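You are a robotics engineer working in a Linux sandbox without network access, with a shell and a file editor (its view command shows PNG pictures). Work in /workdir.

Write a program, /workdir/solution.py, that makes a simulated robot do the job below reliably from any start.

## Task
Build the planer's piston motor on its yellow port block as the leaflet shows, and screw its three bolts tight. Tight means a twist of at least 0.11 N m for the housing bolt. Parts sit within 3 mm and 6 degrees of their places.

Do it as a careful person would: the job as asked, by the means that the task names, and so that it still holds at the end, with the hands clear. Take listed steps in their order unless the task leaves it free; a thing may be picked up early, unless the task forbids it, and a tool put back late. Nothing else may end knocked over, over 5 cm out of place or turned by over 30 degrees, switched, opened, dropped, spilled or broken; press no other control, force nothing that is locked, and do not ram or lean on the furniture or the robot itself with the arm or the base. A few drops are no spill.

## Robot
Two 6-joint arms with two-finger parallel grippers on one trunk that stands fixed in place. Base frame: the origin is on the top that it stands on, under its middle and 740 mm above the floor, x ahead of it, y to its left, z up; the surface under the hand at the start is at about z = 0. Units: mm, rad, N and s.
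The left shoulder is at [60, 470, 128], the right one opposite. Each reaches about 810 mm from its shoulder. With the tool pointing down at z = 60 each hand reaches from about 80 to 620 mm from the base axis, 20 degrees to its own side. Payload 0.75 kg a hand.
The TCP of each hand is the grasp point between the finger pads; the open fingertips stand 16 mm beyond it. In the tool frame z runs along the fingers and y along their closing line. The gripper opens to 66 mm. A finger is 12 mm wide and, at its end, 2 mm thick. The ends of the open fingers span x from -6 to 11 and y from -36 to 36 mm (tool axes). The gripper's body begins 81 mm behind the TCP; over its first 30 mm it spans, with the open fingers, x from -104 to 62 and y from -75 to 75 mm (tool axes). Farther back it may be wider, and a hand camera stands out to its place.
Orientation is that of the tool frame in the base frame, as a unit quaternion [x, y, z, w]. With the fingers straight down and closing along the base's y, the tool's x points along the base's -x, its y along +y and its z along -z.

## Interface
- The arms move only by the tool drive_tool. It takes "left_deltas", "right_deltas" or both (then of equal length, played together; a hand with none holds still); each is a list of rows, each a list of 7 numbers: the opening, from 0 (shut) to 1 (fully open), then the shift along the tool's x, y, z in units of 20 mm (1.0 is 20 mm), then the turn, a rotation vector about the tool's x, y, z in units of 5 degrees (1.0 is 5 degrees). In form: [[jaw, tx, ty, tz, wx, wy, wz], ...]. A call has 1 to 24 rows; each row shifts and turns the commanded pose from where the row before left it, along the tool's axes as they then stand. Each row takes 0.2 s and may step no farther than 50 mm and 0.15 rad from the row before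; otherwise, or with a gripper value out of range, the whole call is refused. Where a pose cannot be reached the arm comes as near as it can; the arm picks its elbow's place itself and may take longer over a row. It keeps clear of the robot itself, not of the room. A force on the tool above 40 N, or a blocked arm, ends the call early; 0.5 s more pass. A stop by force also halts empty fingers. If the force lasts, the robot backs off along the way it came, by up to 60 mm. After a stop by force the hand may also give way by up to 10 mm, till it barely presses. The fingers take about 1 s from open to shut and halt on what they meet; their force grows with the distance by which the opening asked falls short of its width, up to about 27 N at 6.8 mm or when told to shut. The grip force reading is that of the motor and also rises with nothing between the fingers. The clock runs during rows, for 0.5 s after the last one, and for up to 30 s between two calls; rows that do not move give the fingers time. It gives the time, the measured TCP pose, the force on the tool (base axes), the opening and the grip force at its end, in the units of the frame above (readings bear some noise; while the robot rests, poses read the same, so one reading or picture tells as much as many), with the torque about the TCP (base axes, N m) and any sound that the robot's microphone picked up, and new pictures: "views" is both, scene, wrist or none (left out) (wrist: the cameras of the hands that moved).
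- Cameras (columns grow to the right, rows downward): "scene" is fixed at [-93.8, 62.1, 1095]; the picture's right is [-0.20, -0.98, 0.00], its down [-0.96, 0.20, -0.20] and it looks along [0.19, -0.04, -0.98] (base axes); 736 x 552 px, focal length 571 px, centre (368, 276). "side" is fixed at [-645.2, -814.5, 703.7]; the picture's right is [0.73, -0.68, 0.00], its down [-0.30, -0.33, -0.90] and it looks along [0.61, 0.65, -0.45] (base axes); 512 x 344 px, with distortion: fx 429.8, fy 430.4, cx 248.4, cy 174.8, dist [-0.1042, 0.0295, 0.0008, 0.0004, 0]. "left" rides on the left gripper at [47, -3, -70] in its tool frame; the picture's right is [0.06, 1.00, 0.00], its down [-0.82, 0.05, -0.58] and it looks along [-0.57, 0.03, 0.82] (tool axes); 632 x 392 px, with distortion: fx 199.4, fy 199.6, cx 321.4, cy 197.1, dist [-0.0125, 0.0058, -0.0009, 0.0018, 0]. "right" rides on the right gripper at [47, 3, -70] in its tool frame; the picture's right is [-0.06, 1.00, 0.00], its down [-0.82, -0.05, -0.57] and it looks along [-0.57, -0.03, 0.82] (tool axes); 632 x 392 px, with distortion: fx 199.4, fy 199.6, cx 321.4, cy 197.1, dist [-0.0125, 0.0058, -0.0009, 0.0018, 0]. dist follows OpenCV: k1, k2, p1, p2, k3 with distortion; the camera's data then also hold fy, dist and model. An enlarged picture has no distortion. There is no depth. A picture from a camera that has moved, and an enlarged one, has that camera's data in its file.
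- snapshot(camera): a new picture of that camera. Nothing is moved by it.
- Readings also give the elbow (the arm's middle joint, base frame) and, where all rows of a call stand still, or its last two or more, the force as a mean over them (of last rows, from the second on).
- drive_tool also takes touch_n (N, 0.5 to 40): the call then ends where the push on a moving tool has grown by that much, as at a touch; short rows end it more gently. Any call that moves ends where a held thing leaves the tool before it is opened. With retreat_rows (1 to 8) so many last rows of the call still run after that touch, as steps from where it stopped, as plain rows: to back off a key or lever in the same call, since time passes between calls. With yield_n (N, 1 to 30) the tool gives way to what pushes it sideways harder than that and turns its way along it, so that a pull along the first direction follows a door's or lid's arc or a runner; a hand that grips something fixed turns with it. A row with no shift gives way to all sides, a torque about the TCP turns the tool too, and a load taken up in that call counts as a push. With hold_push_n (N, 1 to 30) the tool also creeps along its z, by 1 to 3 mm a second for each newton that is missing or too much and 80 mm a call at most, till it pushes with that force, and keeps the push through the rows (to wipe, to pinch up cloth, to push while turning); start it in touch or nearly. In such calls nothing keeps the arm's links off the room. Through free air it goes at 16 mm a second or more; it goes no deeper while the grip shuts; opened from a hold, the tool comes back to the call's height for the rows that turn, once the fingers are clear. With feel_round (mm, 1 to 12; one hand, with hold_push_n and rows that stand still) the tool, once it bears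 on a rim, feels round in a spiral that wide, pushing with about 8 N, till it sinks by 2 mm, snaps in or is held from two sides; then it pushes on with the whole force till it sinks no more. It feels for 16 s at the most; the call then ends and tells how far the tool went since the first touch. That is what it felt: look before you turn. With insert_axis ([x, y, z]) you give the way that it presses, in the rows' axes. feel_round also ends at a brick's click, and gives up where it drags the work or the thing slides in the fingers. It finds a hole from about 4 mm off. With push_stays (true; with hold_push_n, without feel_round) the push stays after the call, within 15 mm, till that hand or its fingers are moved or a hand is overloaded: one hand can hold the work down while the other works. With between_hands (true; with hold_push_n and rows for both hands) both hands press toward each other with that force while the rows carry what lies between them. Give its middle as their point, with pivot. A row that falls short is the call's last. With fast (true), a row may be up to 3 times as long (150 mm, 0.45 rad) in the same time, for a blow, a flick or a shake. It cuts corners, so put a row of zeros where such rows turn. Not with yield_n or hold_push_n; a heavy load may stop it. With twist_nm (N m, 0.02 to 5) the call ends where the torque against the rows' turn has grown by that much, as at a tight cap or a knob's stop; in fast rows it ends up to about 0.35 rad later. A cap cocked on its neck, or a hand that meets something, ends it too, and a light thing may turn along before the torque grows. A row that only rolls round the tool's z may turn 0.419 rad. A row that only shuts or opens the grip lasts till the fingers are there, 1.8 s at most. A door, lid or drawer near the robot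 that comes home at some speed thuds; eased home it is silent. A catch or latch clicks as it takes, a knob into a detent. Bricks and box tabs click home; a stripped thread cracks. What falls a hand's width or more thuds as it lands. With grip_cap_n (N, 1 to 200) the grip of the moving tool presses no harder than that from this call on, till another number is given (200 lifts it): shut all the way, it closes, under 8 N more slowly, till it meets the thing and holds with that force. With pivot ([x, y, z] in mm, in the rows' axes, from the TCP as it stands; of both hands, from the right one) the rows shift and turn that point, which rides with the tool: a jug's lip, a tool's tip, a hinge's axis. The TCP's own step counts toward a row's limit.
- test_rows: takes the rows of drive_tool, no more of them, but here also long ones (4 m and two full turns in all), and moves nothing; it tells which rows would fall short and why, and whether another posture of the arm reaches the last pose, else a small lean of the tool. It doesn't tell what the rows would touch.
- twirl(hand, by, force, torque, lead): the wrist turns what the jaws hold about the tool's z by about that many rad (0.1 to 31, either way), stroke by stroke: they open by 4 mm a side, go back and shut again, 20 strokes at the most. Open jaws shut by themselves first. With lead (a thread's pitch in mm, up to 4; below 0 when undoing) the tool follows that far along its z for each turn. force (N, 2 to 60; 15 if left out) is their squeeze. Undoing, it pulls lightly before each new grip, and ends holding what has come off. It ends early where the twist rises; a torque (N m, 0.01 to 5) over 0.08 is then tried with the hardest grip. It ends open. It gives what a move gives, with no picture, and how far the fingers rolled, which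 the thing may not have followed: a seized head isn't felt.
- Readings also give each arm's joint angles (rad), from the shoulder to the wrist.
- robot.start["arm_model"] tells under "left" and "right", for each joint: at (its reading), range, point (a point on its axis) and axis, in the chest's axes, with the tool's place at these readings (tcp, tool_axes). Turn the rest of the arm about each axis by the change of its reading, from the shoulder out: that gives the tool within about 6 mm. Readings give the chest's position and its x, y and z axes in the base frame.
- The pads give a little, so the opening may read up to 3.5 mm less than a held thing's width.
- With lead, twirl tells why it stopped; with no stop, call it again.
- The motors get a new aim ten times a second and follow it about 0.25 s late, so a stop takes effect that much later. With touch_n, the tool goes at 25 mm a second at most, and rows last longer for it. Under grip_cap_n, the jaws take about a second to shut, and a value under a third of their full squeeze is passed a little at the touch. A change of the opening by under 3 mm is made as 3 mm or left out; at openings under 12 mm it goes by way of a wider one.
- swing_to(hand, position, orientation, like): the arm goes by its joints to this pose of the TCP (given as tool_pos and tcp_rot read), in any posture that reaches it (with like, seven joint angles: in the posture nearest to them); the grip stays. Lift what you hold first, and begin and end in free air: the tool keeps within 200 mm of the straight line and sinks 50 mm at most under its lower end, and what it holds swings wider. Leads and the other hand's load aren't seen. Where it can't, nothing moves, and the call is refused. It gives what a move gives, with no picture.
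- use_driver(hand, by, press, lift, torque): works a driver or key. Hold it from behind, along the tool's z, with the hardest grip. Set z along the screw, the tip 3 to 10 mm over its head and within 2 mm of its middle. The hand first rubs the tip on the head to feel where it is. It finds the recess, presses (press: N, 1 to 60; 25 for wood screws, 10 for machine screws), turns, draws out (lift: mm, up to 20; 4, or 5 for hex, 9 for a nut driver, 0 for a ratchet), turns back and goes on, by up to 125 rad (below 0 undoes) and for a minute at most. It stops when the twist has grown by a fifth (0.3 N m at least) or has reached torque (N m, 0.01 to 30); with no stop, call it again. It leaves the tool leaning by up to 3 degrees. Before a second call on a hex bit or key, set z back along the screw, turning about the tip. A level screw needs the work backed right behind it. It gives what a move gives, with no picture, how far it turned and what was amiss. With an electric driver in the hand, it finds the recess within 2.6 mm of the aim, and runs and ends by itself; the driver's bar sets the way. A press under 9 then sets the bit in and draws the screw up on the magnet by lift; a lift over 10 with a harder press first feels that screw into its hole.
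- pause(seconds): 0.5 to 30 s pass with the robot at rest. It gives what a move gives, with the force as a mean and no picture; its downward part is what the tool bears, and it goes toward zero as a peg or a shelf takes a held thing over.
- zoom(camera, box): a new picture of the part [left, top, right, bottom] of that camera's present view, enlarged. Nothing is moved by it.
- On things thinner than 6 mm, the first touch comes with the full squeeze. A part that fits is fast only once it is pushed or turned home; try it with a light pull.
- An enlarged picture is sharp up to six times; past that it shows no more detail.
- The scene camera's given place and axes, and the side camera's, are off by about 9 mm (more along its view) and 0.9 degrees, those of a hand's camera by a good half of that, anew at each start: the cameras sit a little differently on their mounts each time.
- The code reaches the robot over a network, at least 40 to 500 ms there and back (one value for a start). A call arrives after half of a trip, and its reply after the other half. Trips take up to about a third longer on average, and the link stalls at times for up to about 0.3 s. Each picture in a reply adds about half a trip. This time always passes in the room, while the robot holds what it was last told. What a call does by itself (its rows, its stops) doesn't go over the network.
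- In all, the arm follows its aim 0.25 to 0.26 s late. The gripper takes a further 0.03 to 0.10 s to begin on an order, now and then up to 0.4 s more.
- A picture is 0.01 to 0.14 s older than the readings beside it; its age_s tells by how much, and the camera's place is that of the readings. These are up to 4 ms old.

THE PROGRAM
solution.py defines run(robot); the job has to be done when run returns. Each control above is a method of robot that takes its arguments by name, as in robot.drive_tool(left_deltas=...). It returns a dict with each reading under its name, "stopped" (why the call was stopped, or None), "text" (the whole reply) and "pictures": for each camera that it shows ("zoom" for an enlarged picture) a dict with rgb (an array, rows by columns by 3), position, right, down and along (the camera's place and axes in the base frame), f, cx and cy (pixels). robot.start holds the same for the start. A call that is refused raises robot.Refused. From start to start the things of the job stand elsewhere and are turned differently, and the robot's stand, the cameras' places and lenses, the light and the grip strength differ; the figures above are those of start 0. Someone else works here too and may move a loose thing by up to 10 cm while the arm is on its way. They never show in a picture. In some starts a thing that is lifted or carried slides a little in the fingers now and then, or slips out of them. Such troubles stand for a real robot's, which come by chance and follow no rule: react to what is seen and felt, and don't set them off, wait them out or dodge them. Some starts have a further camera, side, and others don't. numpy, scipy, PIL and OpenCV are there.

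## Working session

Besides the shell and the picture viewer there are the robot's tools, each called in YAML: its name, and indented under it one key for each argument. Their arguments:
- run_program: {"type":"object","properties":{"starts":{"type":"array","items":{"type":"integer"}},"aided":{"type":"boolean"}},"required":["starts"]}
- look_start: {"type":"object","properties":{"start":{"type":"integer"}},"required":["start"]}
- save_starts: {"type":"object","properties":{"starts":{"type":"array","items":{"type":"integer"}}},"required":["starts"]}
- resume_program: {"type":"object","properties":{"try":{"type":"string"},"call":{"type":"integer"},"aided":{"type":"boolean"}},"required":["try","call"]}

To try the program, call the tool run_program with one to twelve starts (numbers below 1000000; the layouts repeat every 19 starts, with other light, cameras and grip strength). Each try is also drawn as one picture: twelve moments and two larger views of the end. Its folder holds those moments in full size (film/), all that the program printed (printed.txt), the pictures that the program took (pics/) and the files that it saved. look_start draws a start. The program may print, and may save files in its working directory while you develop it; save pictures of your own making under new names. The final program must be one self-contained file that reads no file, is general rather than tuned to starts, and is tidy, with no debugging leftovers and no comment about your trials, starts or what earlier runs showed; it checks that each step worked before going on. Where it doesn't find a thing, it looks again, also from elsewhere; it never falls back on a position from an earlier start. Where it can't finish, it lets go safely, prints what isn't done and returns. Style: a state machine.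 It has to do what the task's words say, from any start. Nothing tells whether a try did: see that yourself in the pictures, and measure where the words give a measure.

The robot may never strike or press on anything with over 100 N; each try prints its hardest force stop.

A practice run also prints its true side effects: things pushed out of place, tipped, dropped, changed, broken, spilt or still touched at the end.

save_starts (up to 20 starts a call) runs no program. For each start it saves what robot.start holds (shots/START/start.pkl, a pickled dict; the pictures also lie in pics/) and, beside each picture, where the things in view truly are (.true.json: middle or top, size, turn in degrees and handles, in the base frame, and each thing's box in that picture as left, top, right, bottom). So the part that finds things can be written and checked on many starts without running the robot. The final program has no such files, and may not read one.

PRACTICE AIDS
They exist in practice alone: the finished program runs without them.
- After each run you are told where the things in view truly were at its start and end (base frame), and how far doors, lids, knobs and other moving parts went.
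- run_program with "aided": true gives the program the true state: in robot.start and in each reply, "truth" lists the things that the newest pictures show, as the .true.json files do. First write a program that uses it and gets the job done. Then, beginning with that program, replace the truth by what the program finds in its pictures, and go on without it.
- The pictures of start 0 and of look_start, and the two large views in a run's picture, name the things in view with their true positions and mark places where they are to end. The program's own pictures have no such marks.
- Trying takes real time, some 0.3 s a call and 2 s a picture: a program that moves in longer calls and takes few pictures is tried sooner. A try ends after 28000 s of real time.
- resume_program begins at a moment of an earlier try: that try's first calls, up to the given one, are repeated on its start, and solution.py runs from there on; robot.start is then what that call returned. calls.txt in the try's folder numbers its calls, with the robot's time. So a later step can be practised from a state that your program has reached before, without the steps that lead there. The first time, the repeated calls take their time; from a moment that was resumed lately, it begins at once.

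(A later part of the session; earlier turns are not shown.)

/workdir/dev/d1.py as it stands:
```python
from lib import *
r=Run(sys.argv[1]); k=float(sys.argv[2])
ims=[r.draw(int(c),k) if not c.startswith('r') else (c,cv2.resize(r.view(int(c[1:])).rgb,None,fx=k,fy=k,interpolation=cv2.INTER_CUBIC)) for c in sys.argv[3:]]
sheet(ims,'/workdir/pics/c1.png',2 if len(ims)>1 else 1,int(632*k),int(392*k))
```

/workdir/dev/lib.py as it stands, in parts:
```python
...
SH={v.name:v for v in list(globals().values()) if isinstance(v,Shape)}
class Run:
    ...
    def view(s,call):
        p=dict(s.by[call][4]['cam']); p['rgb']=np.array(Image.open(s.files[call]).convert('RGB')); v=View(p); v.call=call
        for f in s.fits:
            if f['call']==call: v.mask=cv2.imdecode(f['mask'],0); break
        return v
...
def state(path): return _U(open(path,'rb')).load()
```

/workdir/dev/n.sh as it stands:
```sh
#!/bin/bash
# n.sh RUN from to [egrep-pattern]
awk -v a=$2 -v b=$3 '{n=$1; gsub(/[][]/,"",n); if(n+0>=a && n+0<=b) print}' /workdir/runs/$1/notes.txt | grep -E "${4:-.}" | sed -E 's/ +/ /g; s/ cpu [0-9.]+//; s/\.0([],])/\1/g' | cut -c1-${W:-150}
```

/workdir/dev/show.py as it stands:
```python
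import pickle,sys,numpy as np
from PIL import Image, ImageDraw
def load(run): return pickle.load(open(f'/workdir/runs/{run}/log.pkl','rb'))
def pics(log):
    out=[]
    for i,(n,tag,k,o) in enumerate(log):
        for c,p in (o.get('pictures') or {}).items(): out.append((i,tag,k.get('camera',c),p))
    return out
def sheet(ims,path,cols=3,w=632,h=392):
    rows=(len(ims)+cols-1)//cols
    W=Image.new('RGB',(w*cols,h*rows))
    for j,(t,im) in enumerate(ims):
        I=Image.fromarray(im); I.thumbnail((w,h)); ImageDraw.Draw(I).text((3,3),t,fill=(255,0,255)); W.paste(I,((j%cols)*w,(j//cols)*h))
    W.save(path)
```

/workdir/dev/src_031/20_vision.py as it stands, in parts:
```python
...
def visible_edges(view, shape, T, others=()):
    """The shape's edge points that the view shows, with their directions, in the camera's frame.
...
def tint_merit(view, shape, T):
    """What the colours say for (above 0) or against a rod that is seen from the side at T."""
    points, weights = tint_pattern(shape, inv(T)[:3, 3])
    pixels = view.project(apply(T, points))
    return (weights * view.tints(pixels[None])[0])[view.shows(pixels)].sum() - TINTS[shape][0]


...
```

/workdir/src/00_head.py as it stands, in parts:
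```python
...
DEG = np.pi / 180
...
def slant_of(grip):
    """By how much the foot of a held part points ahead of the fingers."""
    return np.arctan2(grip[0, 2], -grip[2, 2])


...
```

```bash
cd /workdir; W=170 dev/n.sh 031_start1 778 832 | grep -v "truth\|fit port\|fit cyl" | tail -45; echo; W=170 dev/n.sh 031_start1 874 889 | grep -v "truth"; cd dev; python3 d1.py 032_start0 1.2 94 102 107 111
```

```text
[808] mv r n 1 dq [ 0 0 14 -12 -7 -12] mm [-0.8 -0.3 -0.7] tcp [199.6 20. 159.1] 
[809] mv r n 1 dq [ 0 0 0 -5 -2 0] mm [-0.8 1.1 0.1] tcp [199.6 21.4 159.6] 
[810] mv r n 1 dq [ 0 0 0 -4 6 0] mm [-0.5 0.3 -0.4] tcp [199.8 20.6 159.8] 
[811] mv r n 1 dq [ 0 0 0 -3 1 0] mm [-0.4 0.2 -0.1] tcp [199.8 20.5 159.9] 
[812] mv r n 1 dq [ 0 0 0 -2 1 0] mm [-0.4 0.3 -0.1] tcp [199.8 20.5 160.1] 
[813] fit piston f 691 sup 0.73 mer 0.73 d [ 0.47 -0.05 -0.75] [-0. -0.27 -0.04] chi 0.6
[813] fit piston f 691 sup 0.74 mer 0.74 d [ 1.05 -0.05 -0.95] [ 0.01 -0.93 -0.21] chi 0.3
[813] fit piston retainer f 691 sup 0.48 mer 0.47 d [-0.1 -0.1 0.71] [-0.05 -0.1 -0.19] chi 1.3
[814] mv r n 3 dq [-4 17 -4 7 2 14] mm [-0.2 0.1 6.4] tcp [200.2 21.1 157.9] contact
[814] h enter z94 [-0.4 0.67 -0.26] F [0.5, 4.8, 8.5]
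[814] h enter z61 [-0.52 0.66 32.74] F [0.5, 4.8, 8.5]
[815] mv r n 1 dq [ 0 -1 -11 0 10 -7] mm [-3.3 -0.2 -0.4] tcp [196.8 20.9 161.4] contact
[816] mv r n 1 dq [ 0 0 10 -20 -8 0] mm [-1.1 -0.1 -0.2] tcp [199.1 20.5 160.4] 
[817] mv r n 1 dq [ 0 0 0 -6 0 0] mm [-1. -0.1 -0.7] tcp [199.1 20.4 160.4] 
[818] mv r n 1 dq [ 0 0 0 -6 -1 0] mm [-1. -0.1 -0.6] tcp [199.1 20.5 160.5] 
[819] mv r n 1 dq [ 0 0 0 -6 -1 0] mm [ 0.2 -0.1 0.1] tcp [200.2 20.5 161.3] 
[820] fit piston f 691 sup 0.58 mer 0.57 d [ 0.41 0.05 -1.44] [ 0.03 -0.2 -0.07] chi 1.1
[820] fit piston f 691 sup 0.60 mer 0.60 d [ 1.06 0.04 -2.03] [ 0.02 -0.94 -0.22] chi 0.6
[820] fit piston retainer f 691 sup 0.42 mer 0.41 d [ 0.4 0.02 -0.01] [ 0.04 -0.03 -0.01] chi 1.6
[821] mv r n 3 dq [ -2 10 9 6 -10 11] mm [ 0.8 -1. 4.1] tcp [201.1 19.9 157.1] contact
[821] h enter z94 [ 0.89 -0.68 -2.47] F [0.5, -5.9, 1.5]
[821] h enter z61 [ 0.77 -0.69 30.53] F [0.5, -5.9, 1.5]
[822] mv r n 1 dq [ 0 -2 -11 0 10 -7] mm [-2.4 -0.6 -0.3] tcp [198.6 19.3 160.9] contact
[823] mv r n 1 dq [ 0 0 0 -13 -6 0] mm [-0. 0.1 0.1] tcp [200.9 20.6 162.3] 
[824] fit piston f 691 sup 0.36 mer 0.35 d [ 0.35 0.03 -1.89] [ 0.02 -0.1 -0.04] chi 1.4
[824] fit piston f 691 sup 0.45 mer 0.45 d [ 1.31 -0.29 -3.32] [-0.27 -1.12 0.16] chi 1.0
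[824] SLID piston [-0.68 0.12 3.52] [-0.01 1.15 -0.2 ]
[824] fit piston retainer f 691 sup 0.41 mer 0.41 d [ 0.16 -0.13 0.02] [ 0.02 -0.06 -0.09] chi 0.9
[825] mv r n 1 dq [ -8 0 -19 23 13 -15] mm [-2.5 0.4 -0.3] tcp [198.7 21. 165.4] 
[826] mv r n 1 dq [ 0 0 0 -12 2 0] mm [0.5 0.1 0.3] tcp [201.2 20.7 166.8] 
[827] mv r n 4 dq [ -2 11 13 7 -14 23] mm [-1.3 -0.5 1.4] tcp [200. 20.3 158. ] contact
[827] h enter z94 [-0.34 -0.38 -5.08] F [0.5, -0.8, 1.1]
[827] h sink z61 [-0.46 -0.39 27.92] F [0.5, -0.8, 1.1]
[828] mv r n 2 dq [ -1 9 18 -1 -20 15] mm [ 3.4 -0.9 6.4] tcp [203.8 20. 154.5] contact
[828] h sink z61 [ 4.36 -0.61 24.52] F [2.2, 0.1, 5.5]
[828] TROUBLE fit piston 8 Trouble('the piston is held up')
[828] STATE recover piston 8 t=1452
[829] mv r n 6 dq [ 0 -7 -122 1 109 -69] mm [-2.8 -0.1 -2.3] tcp [201. 20. 192.2] contact
[829] STATE fit piston 8 t=1455
[830] mv r n 3 dq [ -2 4 -17 7 10 -3] mm [-1.8 -0.4 -1.7] tcp [198.9 20.6 192.9] 
[831] fit piston f 691 sup 0.29 mer 0.29 d [ 0.8 -0.17 -0.13] [-0.03 -0.14 0.01] chi 0.6
[831] fit piston f 691 sup 0.34 mer 0.34 d [ 1.15 0.11 -5.28] [ 0.06 -0.56 -0.2 ] chi 1.5
[831] fit piston retainer f 691 sup 0.42 mer 0.42 d [ 0.09 -0.11 0.09] [ 0.04 -0.01 -0.12] chi 0.5
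[832] mv r n 2 dq [ -1 -3 53 -2 -47 30] mm [-0.4 -0.3 -1.7] tcp [199.7 20.8 177.1] 
[832] h insert z105 [-0.24 -0.54 2.36] F [-0.2, 1.7, -0.6]

[874] fit piston f 435 sup 0.26 mer 0.24 d [-2.12 -0.96 0.82] [ 0.05 1.91 -0.1 ] chi 2.3
[874] fit piston f 435 sup 0.29 mer 0.25 d [-0.45 -0.61 0.01] [ 0.93 -1.19 0.8 ] chi 3.1
[874] fit piston f 435 sup 0.24 mer 0.22 d [-5.59 -0.78 1.28] [-0.75 3.9 -1.07] chi 2.3
[874] fit piston f 435 sup 0.43 mer 0.41 d [-5.3 0.68 -0.16] [0.67 3.75 0.5 ] chi 1.9
[874] fit piston f 435 sup 0.27 mer 0.26 d [-1.81 0.14 -0.52] [-0.05 -0.47 -0.04] chi 1.5
[874] fit piston f 435 sup 0.18 mer 0.17 d [-1.72 0.44 -0.93] [ 0.26 -0.63 0.71] chi 1.7
[874] fit piston f 435 sup 0.25 mer 0.18 d [-7.07 -2.39 -0.37] [-1.73 5.27 -7.22] chi 4.1
[874] fit piston f 435 sup 0.25 mer 0.20 d [-4.87 -1.44 -0.09] [-0.39 2.43 -2.64] chi 3.5
[874] fit piston f 435 sup 0.26 mer 0.18 d [-4.87 -2.27 -1.26] [-1.5 4.13 6.97] chi 4.5
[874] fit piston f 435 sup 0.30 mer 0.24 d [-1.64 -2.64 -2.04] [-2.58 1.79 9.13] chi 3.6
[874] fit piston f 435 sup 0.32 mer 0.28 d [ 1.68 -2.81 -1.52] [-3.63 -2.17 8.13] chi 3.1
[874] fit piston f 435 sup 0.32 mer 0.30 d [-2.23 -2.17 -0.21] [-3.16 2.34 5.8 ] chi 2.2
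[874] fit piston f 435 sup 0.29 mer 0.28 d [-2.83 -1.72 0.49] [-2.63 3.54 3.75] chi 1.9
[874] fit piston f 435 sup 0.28 mer 0.28 d [ 0.69 -1.74 0.67] [-2.66 -0.33 2.62] chi 1.5
[874] fit piston f 435 sup 0.36 mer 0.32 d [-6.7 -0.33 2.92] [-1.32 7.12 1.35] chi 3.2
[874] fit piston f 435 sup 0.37 mer 0.33 d [-8.06 0.31 1.91] [-0.27 9.24 0.44] chi 3.1
[874] SWUNG piston tilt 69 [ 197.11 -101.03 67.6 ] w 12.2 pivot [ 0.71 -0.56 45.8 ]
[874] GRASPED piston 12.2 [45.34 0.22 30.58] [-2.41 69.17 -3.8 ]
[874] STATE fit piston 7 t=1525
[876] mv r n 35 dq [ 392 -58 235 -1520 -261 2624] mm [-0.8 0.9 2.3] tcp [186.1 10.3 180.8] 
[877] fit piston f 415 sup 0.34 mer 0.33 d [-1.21 -1.54 -0.31] [-1.02 0.9 0.11] chi 1.5
[877] fit piston f 415 sup 0.38 mer 0.37 d [-1.99 -2.03 -0.25] [-2.92 4.19 -0.05] chi 1.6
[877] SLID piston [ 0.96 -0.54 -1.65] [ 0.01 1.33 -0.32]
[877] fit port block f 415 sup 0.00 mer 0.00 d [0. 0. 0.] [0. 0. 0.] chi 0.0
[877] fit cylinder barrel f 415 sup 0.29 mer 0.29 d [-2.5 0.35 -2.6 ] [-0.21 0.16 0.31] chi 0.8
[877] fit piston retainer f 415 sup 0.02 mer 0.02 d [ 0.06 -0.08 -0.06] [-0.07 -0.04 0.02] chi 0.3
[878] mv r n 3 dq [ 7 46 31 -77 16 100] mm [-0.6 1.1 5.7] tcp [186.7 11. 168.3] 
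[878] h insert z105 [-0.53 1.53 9.71] F [0.7, 0, 2.5]
[879] mv r n 2 dq [-1 11 6 -2 2 11] mm [0. 1.5 6.5] tcp [187.4 11.4 168.1] contact
[879] h sink z105 [0.66 2.27 9.68] F [-0.6, 1, 6.8]
[879] TROUBLE fit piston 7 Trouble('the piston is held up')
[879] STATE recover piston 7 t=1542
[880] mv r n 2 dq [ 0 -20 -12 23 -1 -40] mm [-0.5 1.2 -0.6] tcp [186.9 12.6 177.8] contact
[880] STATE fit piston 7 t=1544
[881] mv r n 3 dq [ 0 -8 -3 32 2 -34] mm [-0.3 -0.3 -2.3] tcp [187. 9.6 176.3] 
[882] fit piston f 412 sup 0.32 mer 0.29 d [-0.4 0.17 0.35] [ 0.34 1.87 -0.43] chi 2.3
[882] fit piston f 412 sup 0.39 mer 0.36 d [-1.75 -0.73 0.49] [-2.43 5.99 -0.53] chi 2.5
[882] SLID piston [ 0.16 0.43 -1.91] [0.04 6.28 1.63]
[882] fit port block f 412 sup 0.00 mer 0.00 d [0. 0. 0.] [0. 0. 0.] chi 0.0
[882] fit cylinder barrel f 412 sup 0.29 mer 0.29 d [-0.7 0.76 0.18] [0.08 0.04 0.1 ] chi 0.2
[882] fit piston retainer f 412 sup 0.10 mer 0.08 d [-4.22 -2.67 2.46] [ 0.63 0.68 -0.14] chi 2.3
[883] mv r n 3 dq [ 24 62 60 -186 87 184] mm [0.4 1.7 6.6] tcp [184.1 10. 167.3] 
[883] h insert z105 [ 0.81 2.39 10.79] F [-0.8, 2.2, 3.8]
[884] mv r n 2 dq [ 2 10 5 10 -1 3] mm [0.5 1.5 7.6] tcp [184.2 9.9 167.3] contact
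[884] h sink z105 [ 0.88 2.24 10.79] F [-0.1, -0.9, 7.9]
[884] TROUBLE fit piston 7 Trouble('the piston is held up')
[884] STATE recover piston 7 t=1551
[885] mv r n 2 dq [ 0 -21 -10 18 -5 -35] mm [-0.6 -0.1 -2.9] tcp [183.6 9.8 174.3] contact
[885] STATE fit piston 7 t=1553
[886] mv r n 3 dq [ 1 -9 0 13 -2 -21] mm [-0.6 0. -4.2] tcp [183.1 8.5 172.5] 
[887] fit piston f 397 sup 0.36 mer 0.36 d [-0.45 -1.19 0.5 ] [-1.02 0.61 0.07] chi 1.3
[887] fit piston f 397 sup 0.33 mer 0.33 d [-2.65 -2.77 -0.37] [-1.5 1.47 0.01] chi 1.0
[887] fit port block f 397 sup 0.00 mer 0.00 d [0. 0. 0.] [0. 0. 0.] chi 0.0
[887] fit cylinder barrel f 397 sup 0.00 mer 0.00 d [0. 0. 0.] [0. 0. 0.] chi 0.0
[887] fit piston retainer f 397 sup 0.25 mer 0.22 d [ 1.93 -2.59 6.63] [ 0.34 1.18 -0.43] chi 2.5
[887] TROUBLE fit piston 7 Trouble('the place for the piston is not seen')
[887] STATE recover piston 7 t=1556
[888] mv r n 2 dq [ 0 -20 -11 19 -4 -36] mm [ 0.3 -0.6 -1.7] tcp [183.3 7.9 180.7] contact
[888] STATE fit piston 7 t=1558
[889] mv r n 3 dq [ 1 21 17 -60 22 69] mm [-0.2 -1.4 -3.2] tcp [183.3 7.4 172.7] Traceback (most recent call last):
  File "/workdir/dev/d1.py", line 3, in <module>
    ims=[r.draw(int(c),k) if not c.startswith('r') else (c,cv2.resize(r.view(int(c[1:])).rgb,None,fx=k,fy=k,interpolation=cv2.INTER_CUBIC)) for c in sys.argv[3:]]
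         ~~~~~~^^^^^^^^^^
  File "/workdir/dev/lib.py", line 19, in draw
    v=s.view(call); im=cv2.resize(v.rgb,None,fx=k,fy=k,interpolation=cv2.INTER_CUBIC); t=str(call)
  File "/workdir/dev/lib.py", line 14, in view
    p=dict(s.by[call][4]['cam']); p['rgb']=np.array(Image.open(s.files[call]).convert('RGB')); v=View(p); v.call=call
           ~~~~~~~~~~~~~^^^^^^^
KeyError: 'cam'
```

View /workdir/pics/c1.png

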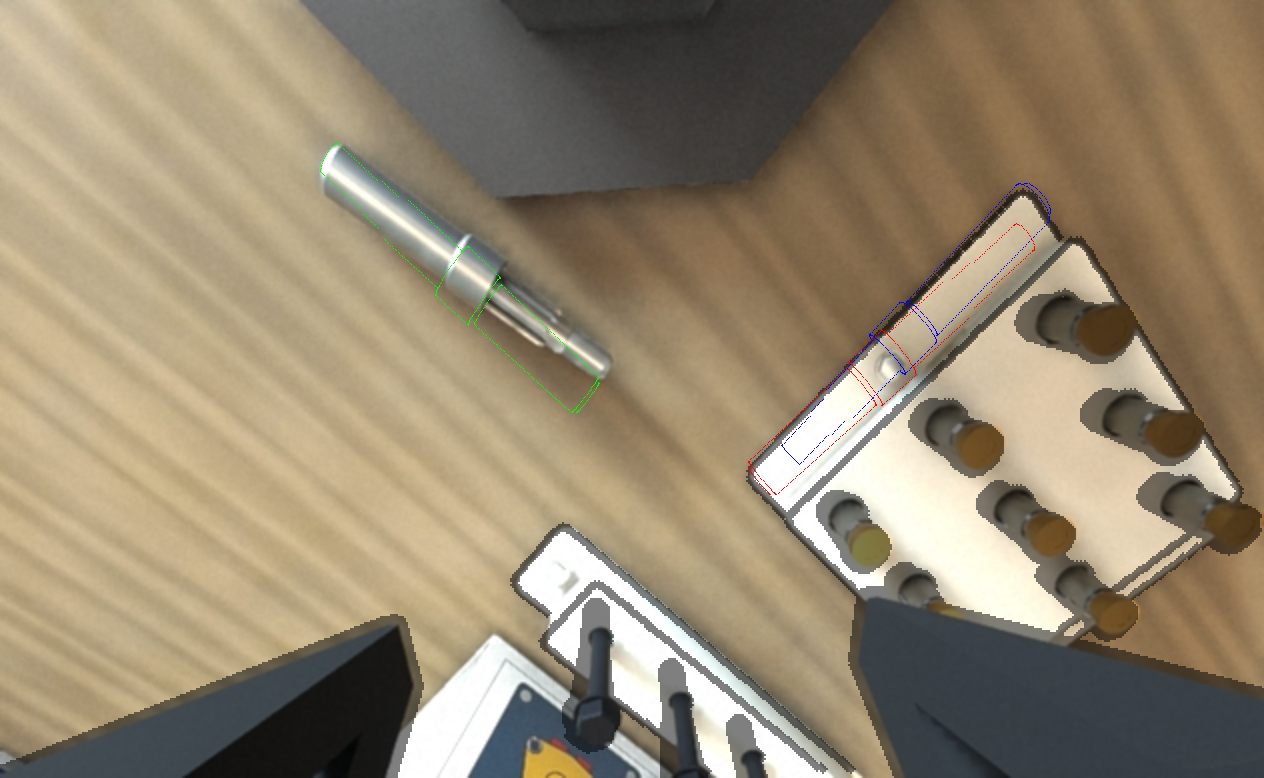

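```bash
cd /workdir; W=170 dev/n.sh 032_start0 86 111 'fit piston|fit bolt|fit port|truth motor piston .*31'; cd dev; python3 d1.py 032_start0 1.2 90 94 107 111
```

```text
[86] fit piston f 382 sup 0.35 mer 0.35 d [-1.61 -0.79 1.03] [-2.72 3.7 30.48] chi 1.4
[86] fit piston f 382 sup 0.30 mer 0.29 d [1.13 1.86 0.7 ] [ 3.56 -1.86 -31.66] chi 1.3
[86] fit piston f 382 sup 0.16 mer 0.15 d [ 2.93 -2.69 1.54] [-3.38 -4.75 5.19] chi 1.2
[86] fit piston f 382 sup 0.11 mer 0.11 d [-0.6 -0.46 2.66] [1.79 2.94 0.61] chi 1.1
[86] fit piston f 382 sup 0.18 mer 0.17 d [ 0.15 -0.43 3.54] [-2.24 -0.87 0.93] chi 1.2
[86] fit piston f 382 sup 0.13 mer 0.12 d [1.27 0.91 2.4 ] [ 2.44 -3.41 -13.36] chi 1.1
[86] fit piston f 382 sup 0.05 mer 0.05 d [-0.97 1.64 -0.8 ] [ 1.21 2.28 -0.3 ] chi 0.6
[86] fit piston f 382 sup 0.03 mer 0.03 d [-0.04 1.57 0.87] [1.25 0.13 1.91] chi 0.5
[86] fit piston f 382 sup 0.11 mer 0.10 d [-0.63 -0.97 2.95] [ 2.74 1.05 -16.47] chi 1.4
[86] fit piston f 382 sup 0.09 mer 0.08 d [-0.55 -5.07 -0.93] [-4.54 1.54 -0.73] chi 1.3
[89] fit piston tray f 196 sup 0.66 mer 0.66 d [-0.16 -0.45 -0.95] [-0.22 -0.21 -0. ] chi 1.1
[89] fit bolt stand f 196 sup 0.80 mer 0.80 d [-0.24 -0.7 -0.05] [-0.08 0.1 -0.09] chi 1.0
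[90] fit piston f 690 sup 0.29 mer 0.27 d [ 1.3 -0.5 -2.13] [ 7.17 5.92 17.86] chi 2.1
[93] fit piston tray f 196 sup 0.00 mer 0.00 d [0. 0. 0.] [0. 0. 0.] chi 0.0
[93] fit bolt stand f 196 sup 0.83 mer 0.83 d [0.44 0.71 0.49] [ 0.04 -0.11 0.04] chi 0.6
[94] fit piston f 690 sup 0.29 mer 0.26 d [-0.04 -0.52 0.59] [-3.88 2.62 0.27] chi 2.9
[98] fit piston tray f 690 sup 0.00 mer 0.00 d [0. 0. 0.] [0. 0. 0.] chi 0.0
[98] fit piston f 690 sup 0.27 mer 0.25 d [ 2.24 -0.18 -0.07] [ 0.96 -2.62 -0.14] chi 2.4
[107] fit piston f 690 sup 0.19 mer 0.13 d [ 1.08 1.7 -3.16] [ 0.74 -1.23 -0.18] chi 3.9
[111] fit piston f 689 sup 0.20 mer 0.19 d [ 0.38 -0.48 0.2 ] [ 0.2 -1.6 -0.04] chi 1.4
```

View /workdir/pics/c1.png

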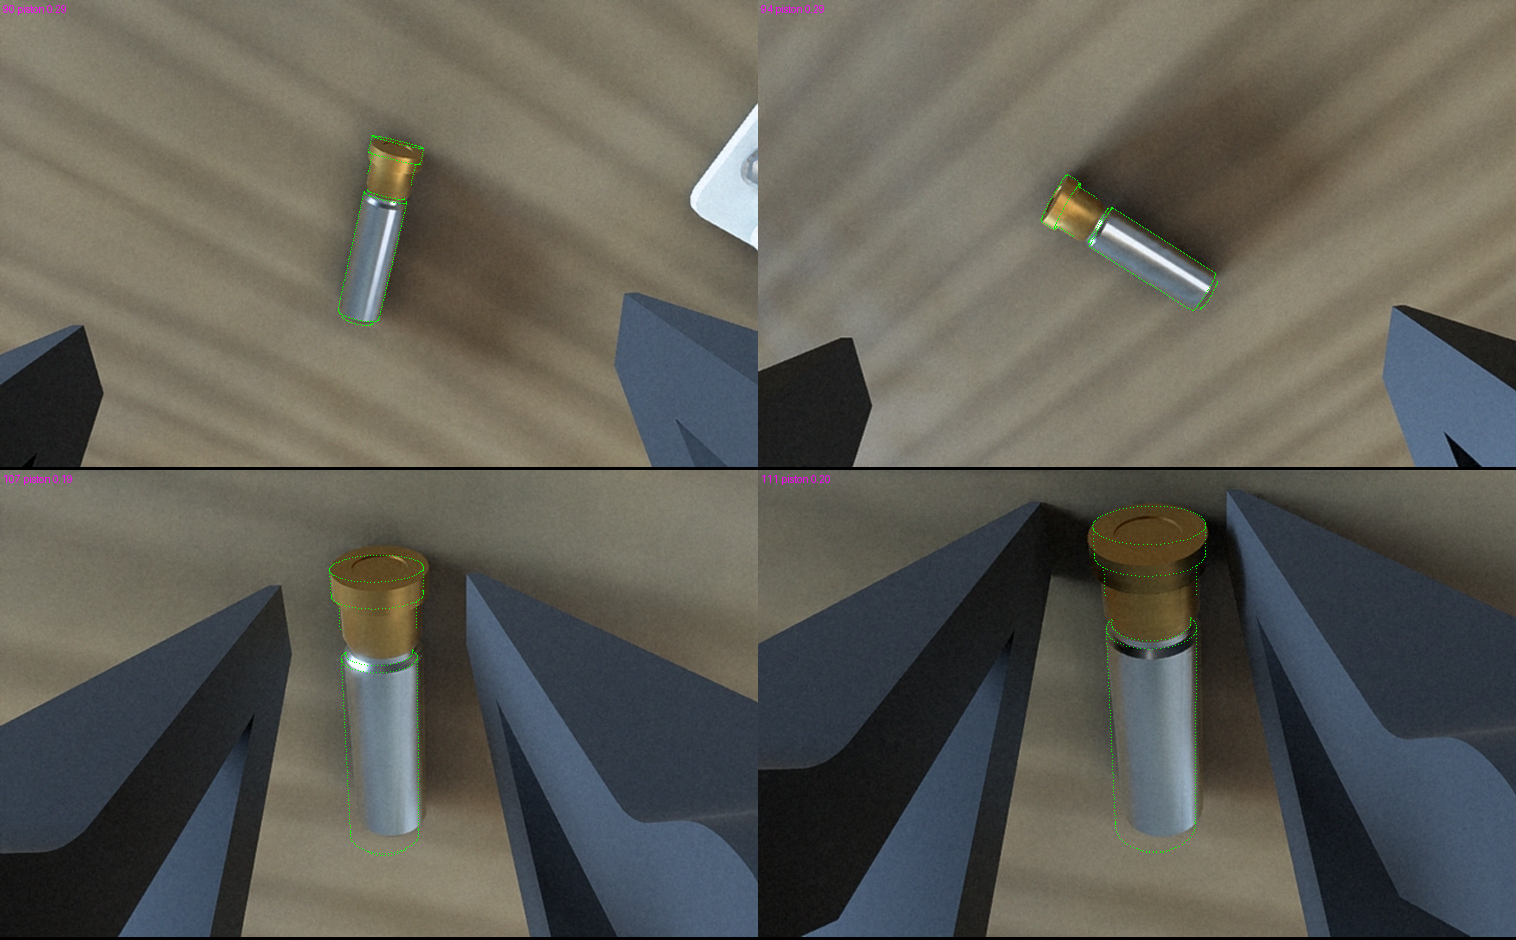

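```bash
cd /workdir; W=170 dev/n.sh 032_start1 180 188 | grep -v "truth [^m]"; cd dev; python3 d1.py 032_start1 1.2 125 129 141 186
```

```text
[180] fit piston f 690 sup 0.35 mer 0.34 d [-0.29 -0.67 0.58] [-0.13 -0.43 -0.15] chi 1.0
[181] mv r n 1 dq [ 0 0 16 2 -25 -6] mm [1.1 0.1 1. ] tcp [ 332.1 -424.3 34.6] 
[182] mv r n 2 dq [ 1 24 7 -1 -22 0] mm [ 0.1 -0. -0.4] tcp [ 331.3 -424.2 26. ] 
[183] mv r n 1 dq [ 1 22 9 -1 -29 0] mm [ 0.2 -0. -0.2] tcp [ 331.4 -424.3 17.9] 
[184] fit piston f 690 sup 0.40 mer 0.39 d [-0.45 -0.22 -0.07] [-0.07 -0.28 0.03] chi 1.0
[185] truth motor piston [[356, -411, 6], 130, 89]
[186] fit piston f 690 sup 0.42 mer 0.41 d [ 0.54 1.78 -0.64] [ 1.45 0.25 -0.01] chi 1.4
[186] fit piston f 690 sup 0.42 mer 0.42 d [ 0.75 1.99 -0.74] [ 1.54 0.14 -0.01] chi 0.6
[186] SLID piston [-0.62 -0.91 1.63] [0. 0.82 1.22]
[186] CAP 12.2 tilt 89 slant 89
[188] drive_tool STOPPED stopped in row 9 (right hand): the held thing left the tool; the commanded pose is now the measured one
[188] truth motor piston [[355, -412, 6], 129, 89]
[188] Traceback (most recent call last):
```

View /workdir/pics/c1.png

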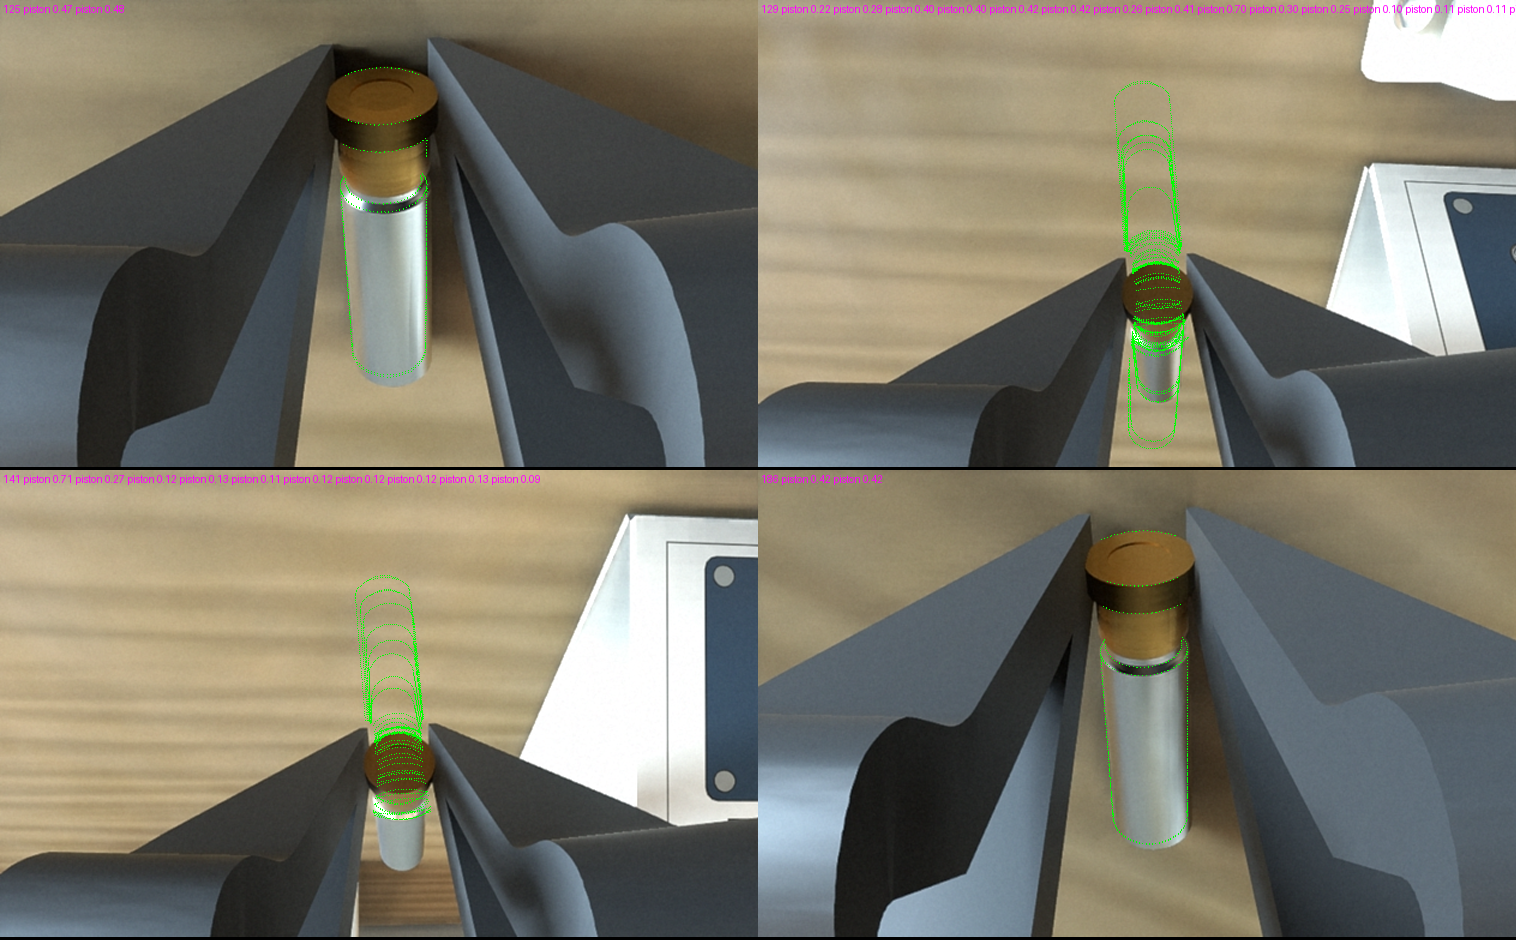

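```bash
cd /workdir; W=170 dev/n.sh 032_start1 125 143 'truth motor piston|SWUNG'; W=170 dev/n.sh 032_start2 115 260 'truth.*bolt|SWUNG' | grep -v ", [0-9]\], " | head -40;  W=150 dev/n.sh 032_start1 129 129 'fit'; cd dev; python3 d1.py 032_start2 1.0 r122 r126 r184 r188
```

```text
[126] truth motor piston [[318, -400, 7], -101, 89]
[127] truth motor piston [[315, -401, 76], -156, 60]
[129] SWUNG piston tilt 24 slant 25 [ 299.62 -402.8 62.91] w 12.2 pivot [ 0.07 0.23 46.42]
[131] truth motor piston [[317, -398, 86], -114, 85]
[132] truth motor piston [[317, -398, 86], -112, 85]
[133] SWUNG piston tilt 49 slant 25 [ 307.88 -401. 70.93] w 12.2 pivot [ 0.06 0.25 45.62]
[135] truth motor piston [[316, -399, 86], -115, 84]
[136] truth motor piston [[317, -399, 86], -115, 84]
[137] SWUNG piston tilt 49 slant 25 [ 306.64 -401.08 71.17] w 12.2 pivot [ 0.04 0.28 44.88]
[139] truth motor piston [[316, -398, 86], -116, 84]
[140] truth motor piston [[316, -399, 86], -116, 84]
[141] SWUNG piston tilt 49 slant 25 [ 306.26 -401.4 71.94] w 12.2 pivot [ 0.03 0.3 44.32]
[143] truth motor piston [[367, -405, 30], -161, 39]
[122] SWUNG housing bolt tilt 34 slant 34 [ 329.26 -458.64 99.12] w 15.6 pivot [-0.04 0.47 85.89]
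[126] SWUNG housing bolt tilt 30 slant -4 [ 327.45 -462.47 94.65] w 15.6 pivot [-2.08 2.31 86.98]
[184] SWUNG housing bolt tilt 36 slant 36 [ 299.78 -439.37 92.99] w 15.6 pivot [-0.29 -0.08 87.92]
[188] SWUNG housing bolt tilt 37 slant 2 [ 298.54 -443.81 94.54] w 15.6 pivot [-2.12 -1.6 86.7 ]
[251] SWUNG housing bolt tilt 32 slant 32 [ 320.67 -446.72 94.44] w 15.6 pivot [-0.57 0.04 86.56]
[255] SWUNG housing bolt tilt 33 slant 1 [ 316.9 -447.04 91.93] w 15.6 pivot [-3.06 0.3 86.75]
[129] fit piston f 435 sup 0.22 mer 0.20 d [ 3.83 -4.83 1.64] [-5.43 -4.82 0.08] chi 2.4
[129] fit piston f 435 sup 0.28 mer 0.27 d [ 2.49 -1.63 0.83] [-0.88 -2.81 -0.4 ] chi 1.2
[129] fit piston f 435 sup 0.40 mer 0.35 d [ 2.55 -8.77 0.73] [-10.4 -3.1 0.15] chi 3.2
[129] fit piston f 435 sup 0.40 mer 0.40 d [ 0.97 -2.37 0.21] [-2.79 -1.22 -0.16] chi 0.9
[129] fit piston f 435 sup 0.42 mer 0.42 d [-0.29 1.41 -0.32] [ 2.14 0.39 -0.15] chi 0.7
[129] fit piston f 435 sup 0.42 mer 0.39 d [-1.72 7.08 0.12] [ 9.09 2.15 -0.35] chi 2.7
[129] fit piston f 435 sup 0.26 mer 0.26 d [-0.34 1.39 0.65] [ 1.4 0.12 -0.3 ] chi 0.7
[129] fit piston f 435 sup 0.41 mer 0.40 d [-0.08 0.15 0.59] [ 0.1 -0. -0.04] chi 0.4
[129] fit piston f 435 sup 0.70 mer 0.70 d [-0.13 0.28 0.58] [ 0.64 0.08 -0.18] chi 0.5
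[129] fit piston f 435 sup 0.30 mer 0.28 d [-1.07 4.13 0.55] [ 5.39 1.28 -0.35] chi 1.7
[129] fit piston f 435 sup 0.25 mer 0.20 d [-2.37 9.61 0.57] [11.87 2.81 -1.14] chi 3.6
[129] fit piston f 435 sup 0.10 mer 0.10 d [ 0.5 -2.45 0.49] [-2.78 -0.69 0.23] chi 0.9
[129] fit piston f 435 sup 0.11 mer 0.08 d [ 1.33 -5.93 -1.73] [-8.13 -2. 0.25] chi 2.7
[129] fit piston f 435 sup 0.11 mer 0.11 d [ 0.43 -1.91 -1.16] [-2.51 -0.66 0.19] chi 1.1
[129] fit piston f 435 sup 0.11 mer 0.10 d [-0.72 2.04 -0.47] [ 3.12 0.95 -0.43] chi 1.1
[129] fit piston f 435 sup 0.11 mer 0.06 d [-0.91 3.3 4.34] [ 0.19 0.05 -0.01] chi 3.6
[129] fit piston f 435 sup 0.10 mer 0.05 d [-0.95 4.08 4.79] [1.31 0.24 0.05] chi 3.8
[129] fit piston f 435 sup 0.03 mer 0.02 d [-0.53 1.11 1.63] [ 1.22 0.64 -0.32] chi 1.2
```

View /workdir/pics/c1.png

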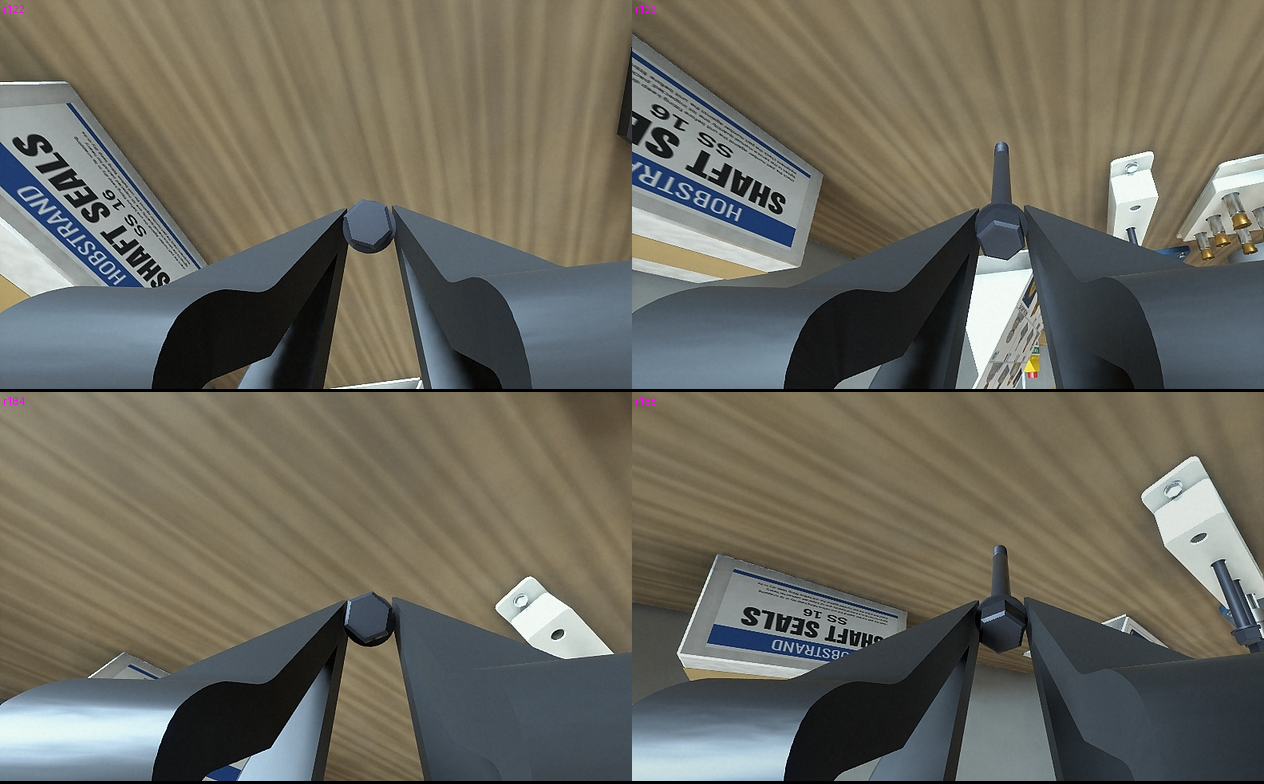

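```bash
cd /workdir; W=170 dev/n.sh 031_start1 736 741 'truth motor piston.*, [4-9][0-9]\]$|SWUNG';W=170 dev/n.sh 031_start1 776 781 'truth motor piston.*, [4-9][0-9]\]$|SWUNG'; W=170 dev/n.sh 031_start1 872 877 'truth motor piston.*, [4-9][0-9]\]$|SWUNG'; W=170 dev/n.sh 031_start0 810 815 'truth motor piston.*, [4-9][0-9]\]$|SWUNG'; cd dev; cat > s1.py <<'E'
from lib import *
CASES=[('032_start1',[129,133,141]),('031_start1',[739,778,874]),('031_start0',[812]),('032_start2',[122,126,184,188]),('030_start1',[108])]
for run,calls in CASES:
    r=Run(run)
    mount=None
    st=sorted(glob.glob(r.dir+'/state_*.pkl'))[-1]; job=state(st)
    for c in calls:
        arm=[a for a in job.arms if a.name==r.by[c][3]['camera']][0]; v=r.view(c); out=[]
        for f in r.fits:
            if f['call']==c:
                sh=SH[f['shape']]; n=len(visible_edges(v,sh,f['T'])[0]); g=arm.mount@f['T']
                out.append((slant_of(g)/DEG,n,f['support'],f['merit'],tint_merit(v,sh,f['T'])))
        print(run,c,' '.join('%.0f:%d/%.2f/%.1f'%(s,n,m,t) for s,n,su,m,t in sorted(out) if m>0.25))
E
python3 s1.py
```

```text
[739] SWUNG piston tilt 61 [ 219.9 -135.68 45.55] w 12.2 pivot [-2.75 0.75 46.9 ]
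[778] SWUNG piston tilt 33 [103.47 -43.82 40.82] w 12.2 pivot [-0.92 -0.52 44.88]
[874] SWUNG piston tilt 69 [ 197.11 -101.03 67.6 ] w 12.2 pivot [ 0.71 -0.56 45.8 ]
[810] truth motor piston [[9, -156, 53], -119, 56]
[812] SWUNG piston tilt 57 [ 12.93 -155.34 51.6 ] w 12.4 pivot [ 0.05 -0.06 47.01]
[813] truth motor piston [[95, -68, 147], -36, 66]
032_start1 129 21:122/0.28/-0.1 25:76/0.70/-0.1 32:59/0.40/-0.1 41:209/0.26/0.0 57:288/0.39/0.3 58:289/0.42/0.3 61:289/0.40/0.3 61:289/0.35/0.3 78:291/0.27/0.3
032_start1 133 20:161/0.27/-0.1 25:75/0.69/-0.1
032_start1 141 21:139/0.27/-0.1 25:70/0.71/-0.1
031_start1 739 -63:316/0.34/0.0 -61:335/0.34/0.0 -50:328/0.32/0.0 -41:328/0.27/-0.0
031_start1 778 19:133/0.35/-0.1 24:82/0.79/-0.1 28:43/0.81/0.1 34:81/0.82/-0.1 45:247/0.53/0.2 45:247/0.50/0.2 55:282/0.28/0.3
031_start1 874 -69:311/0.33/0.3 -59:333/0.32/0.2 -43:329/0.28/0.3 -39:327/0.28/0.2 -30:312/0.30/0.3 -17:306/0.28/0.2 28:41/0.26/0.2 32:80/0.41/-0.1 53:270/0.25/-0.1
031_start0 812 21:126/0.27/-0.2 27:61/0.52/-0.1 37:91/0.36/-0.1 43:161/0.29/-0.1 56:217/0.58/0.1 56:218/0.58/0.1
032_start2 122 20:231/0.28/-0.3 34:213/0.44/-0.4 41:361/0.28/-0.3
032_start2 126 -10:489/0.29/-0.2 -4:463/0.55/-0.2 -4:463/0.66/-0.2 -4:462/0.68/-0.2 -4:462/0.69/-0.2 -3:461/0.62/-0.2 10:415/0.36/-0.2 19:281/0.29/-0.3
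032_start2 184 34:221/0.37/-0.3 36:219/0.43/-0.3 36:226/0.43/-0.3
032_start2 188 -5:480/0.27/-0.0 -0:453/0.55/-0.1 -0:444/0.65/-0.1 2:439/0.67/-0.1 2:442/0.59/-0.1 16:333/0.37/-0.2 24:241/0.28/-0.1 38:237/0.26/-0.2
030_start1 108 10:346/0.26/0.1 11:370/0.43/0.1 11:371/0.43/0.1 11:370/0.44/0.1 29:103/0.35/0.1 30:100/0.32/0.1 42:264/0.33/0.1
```

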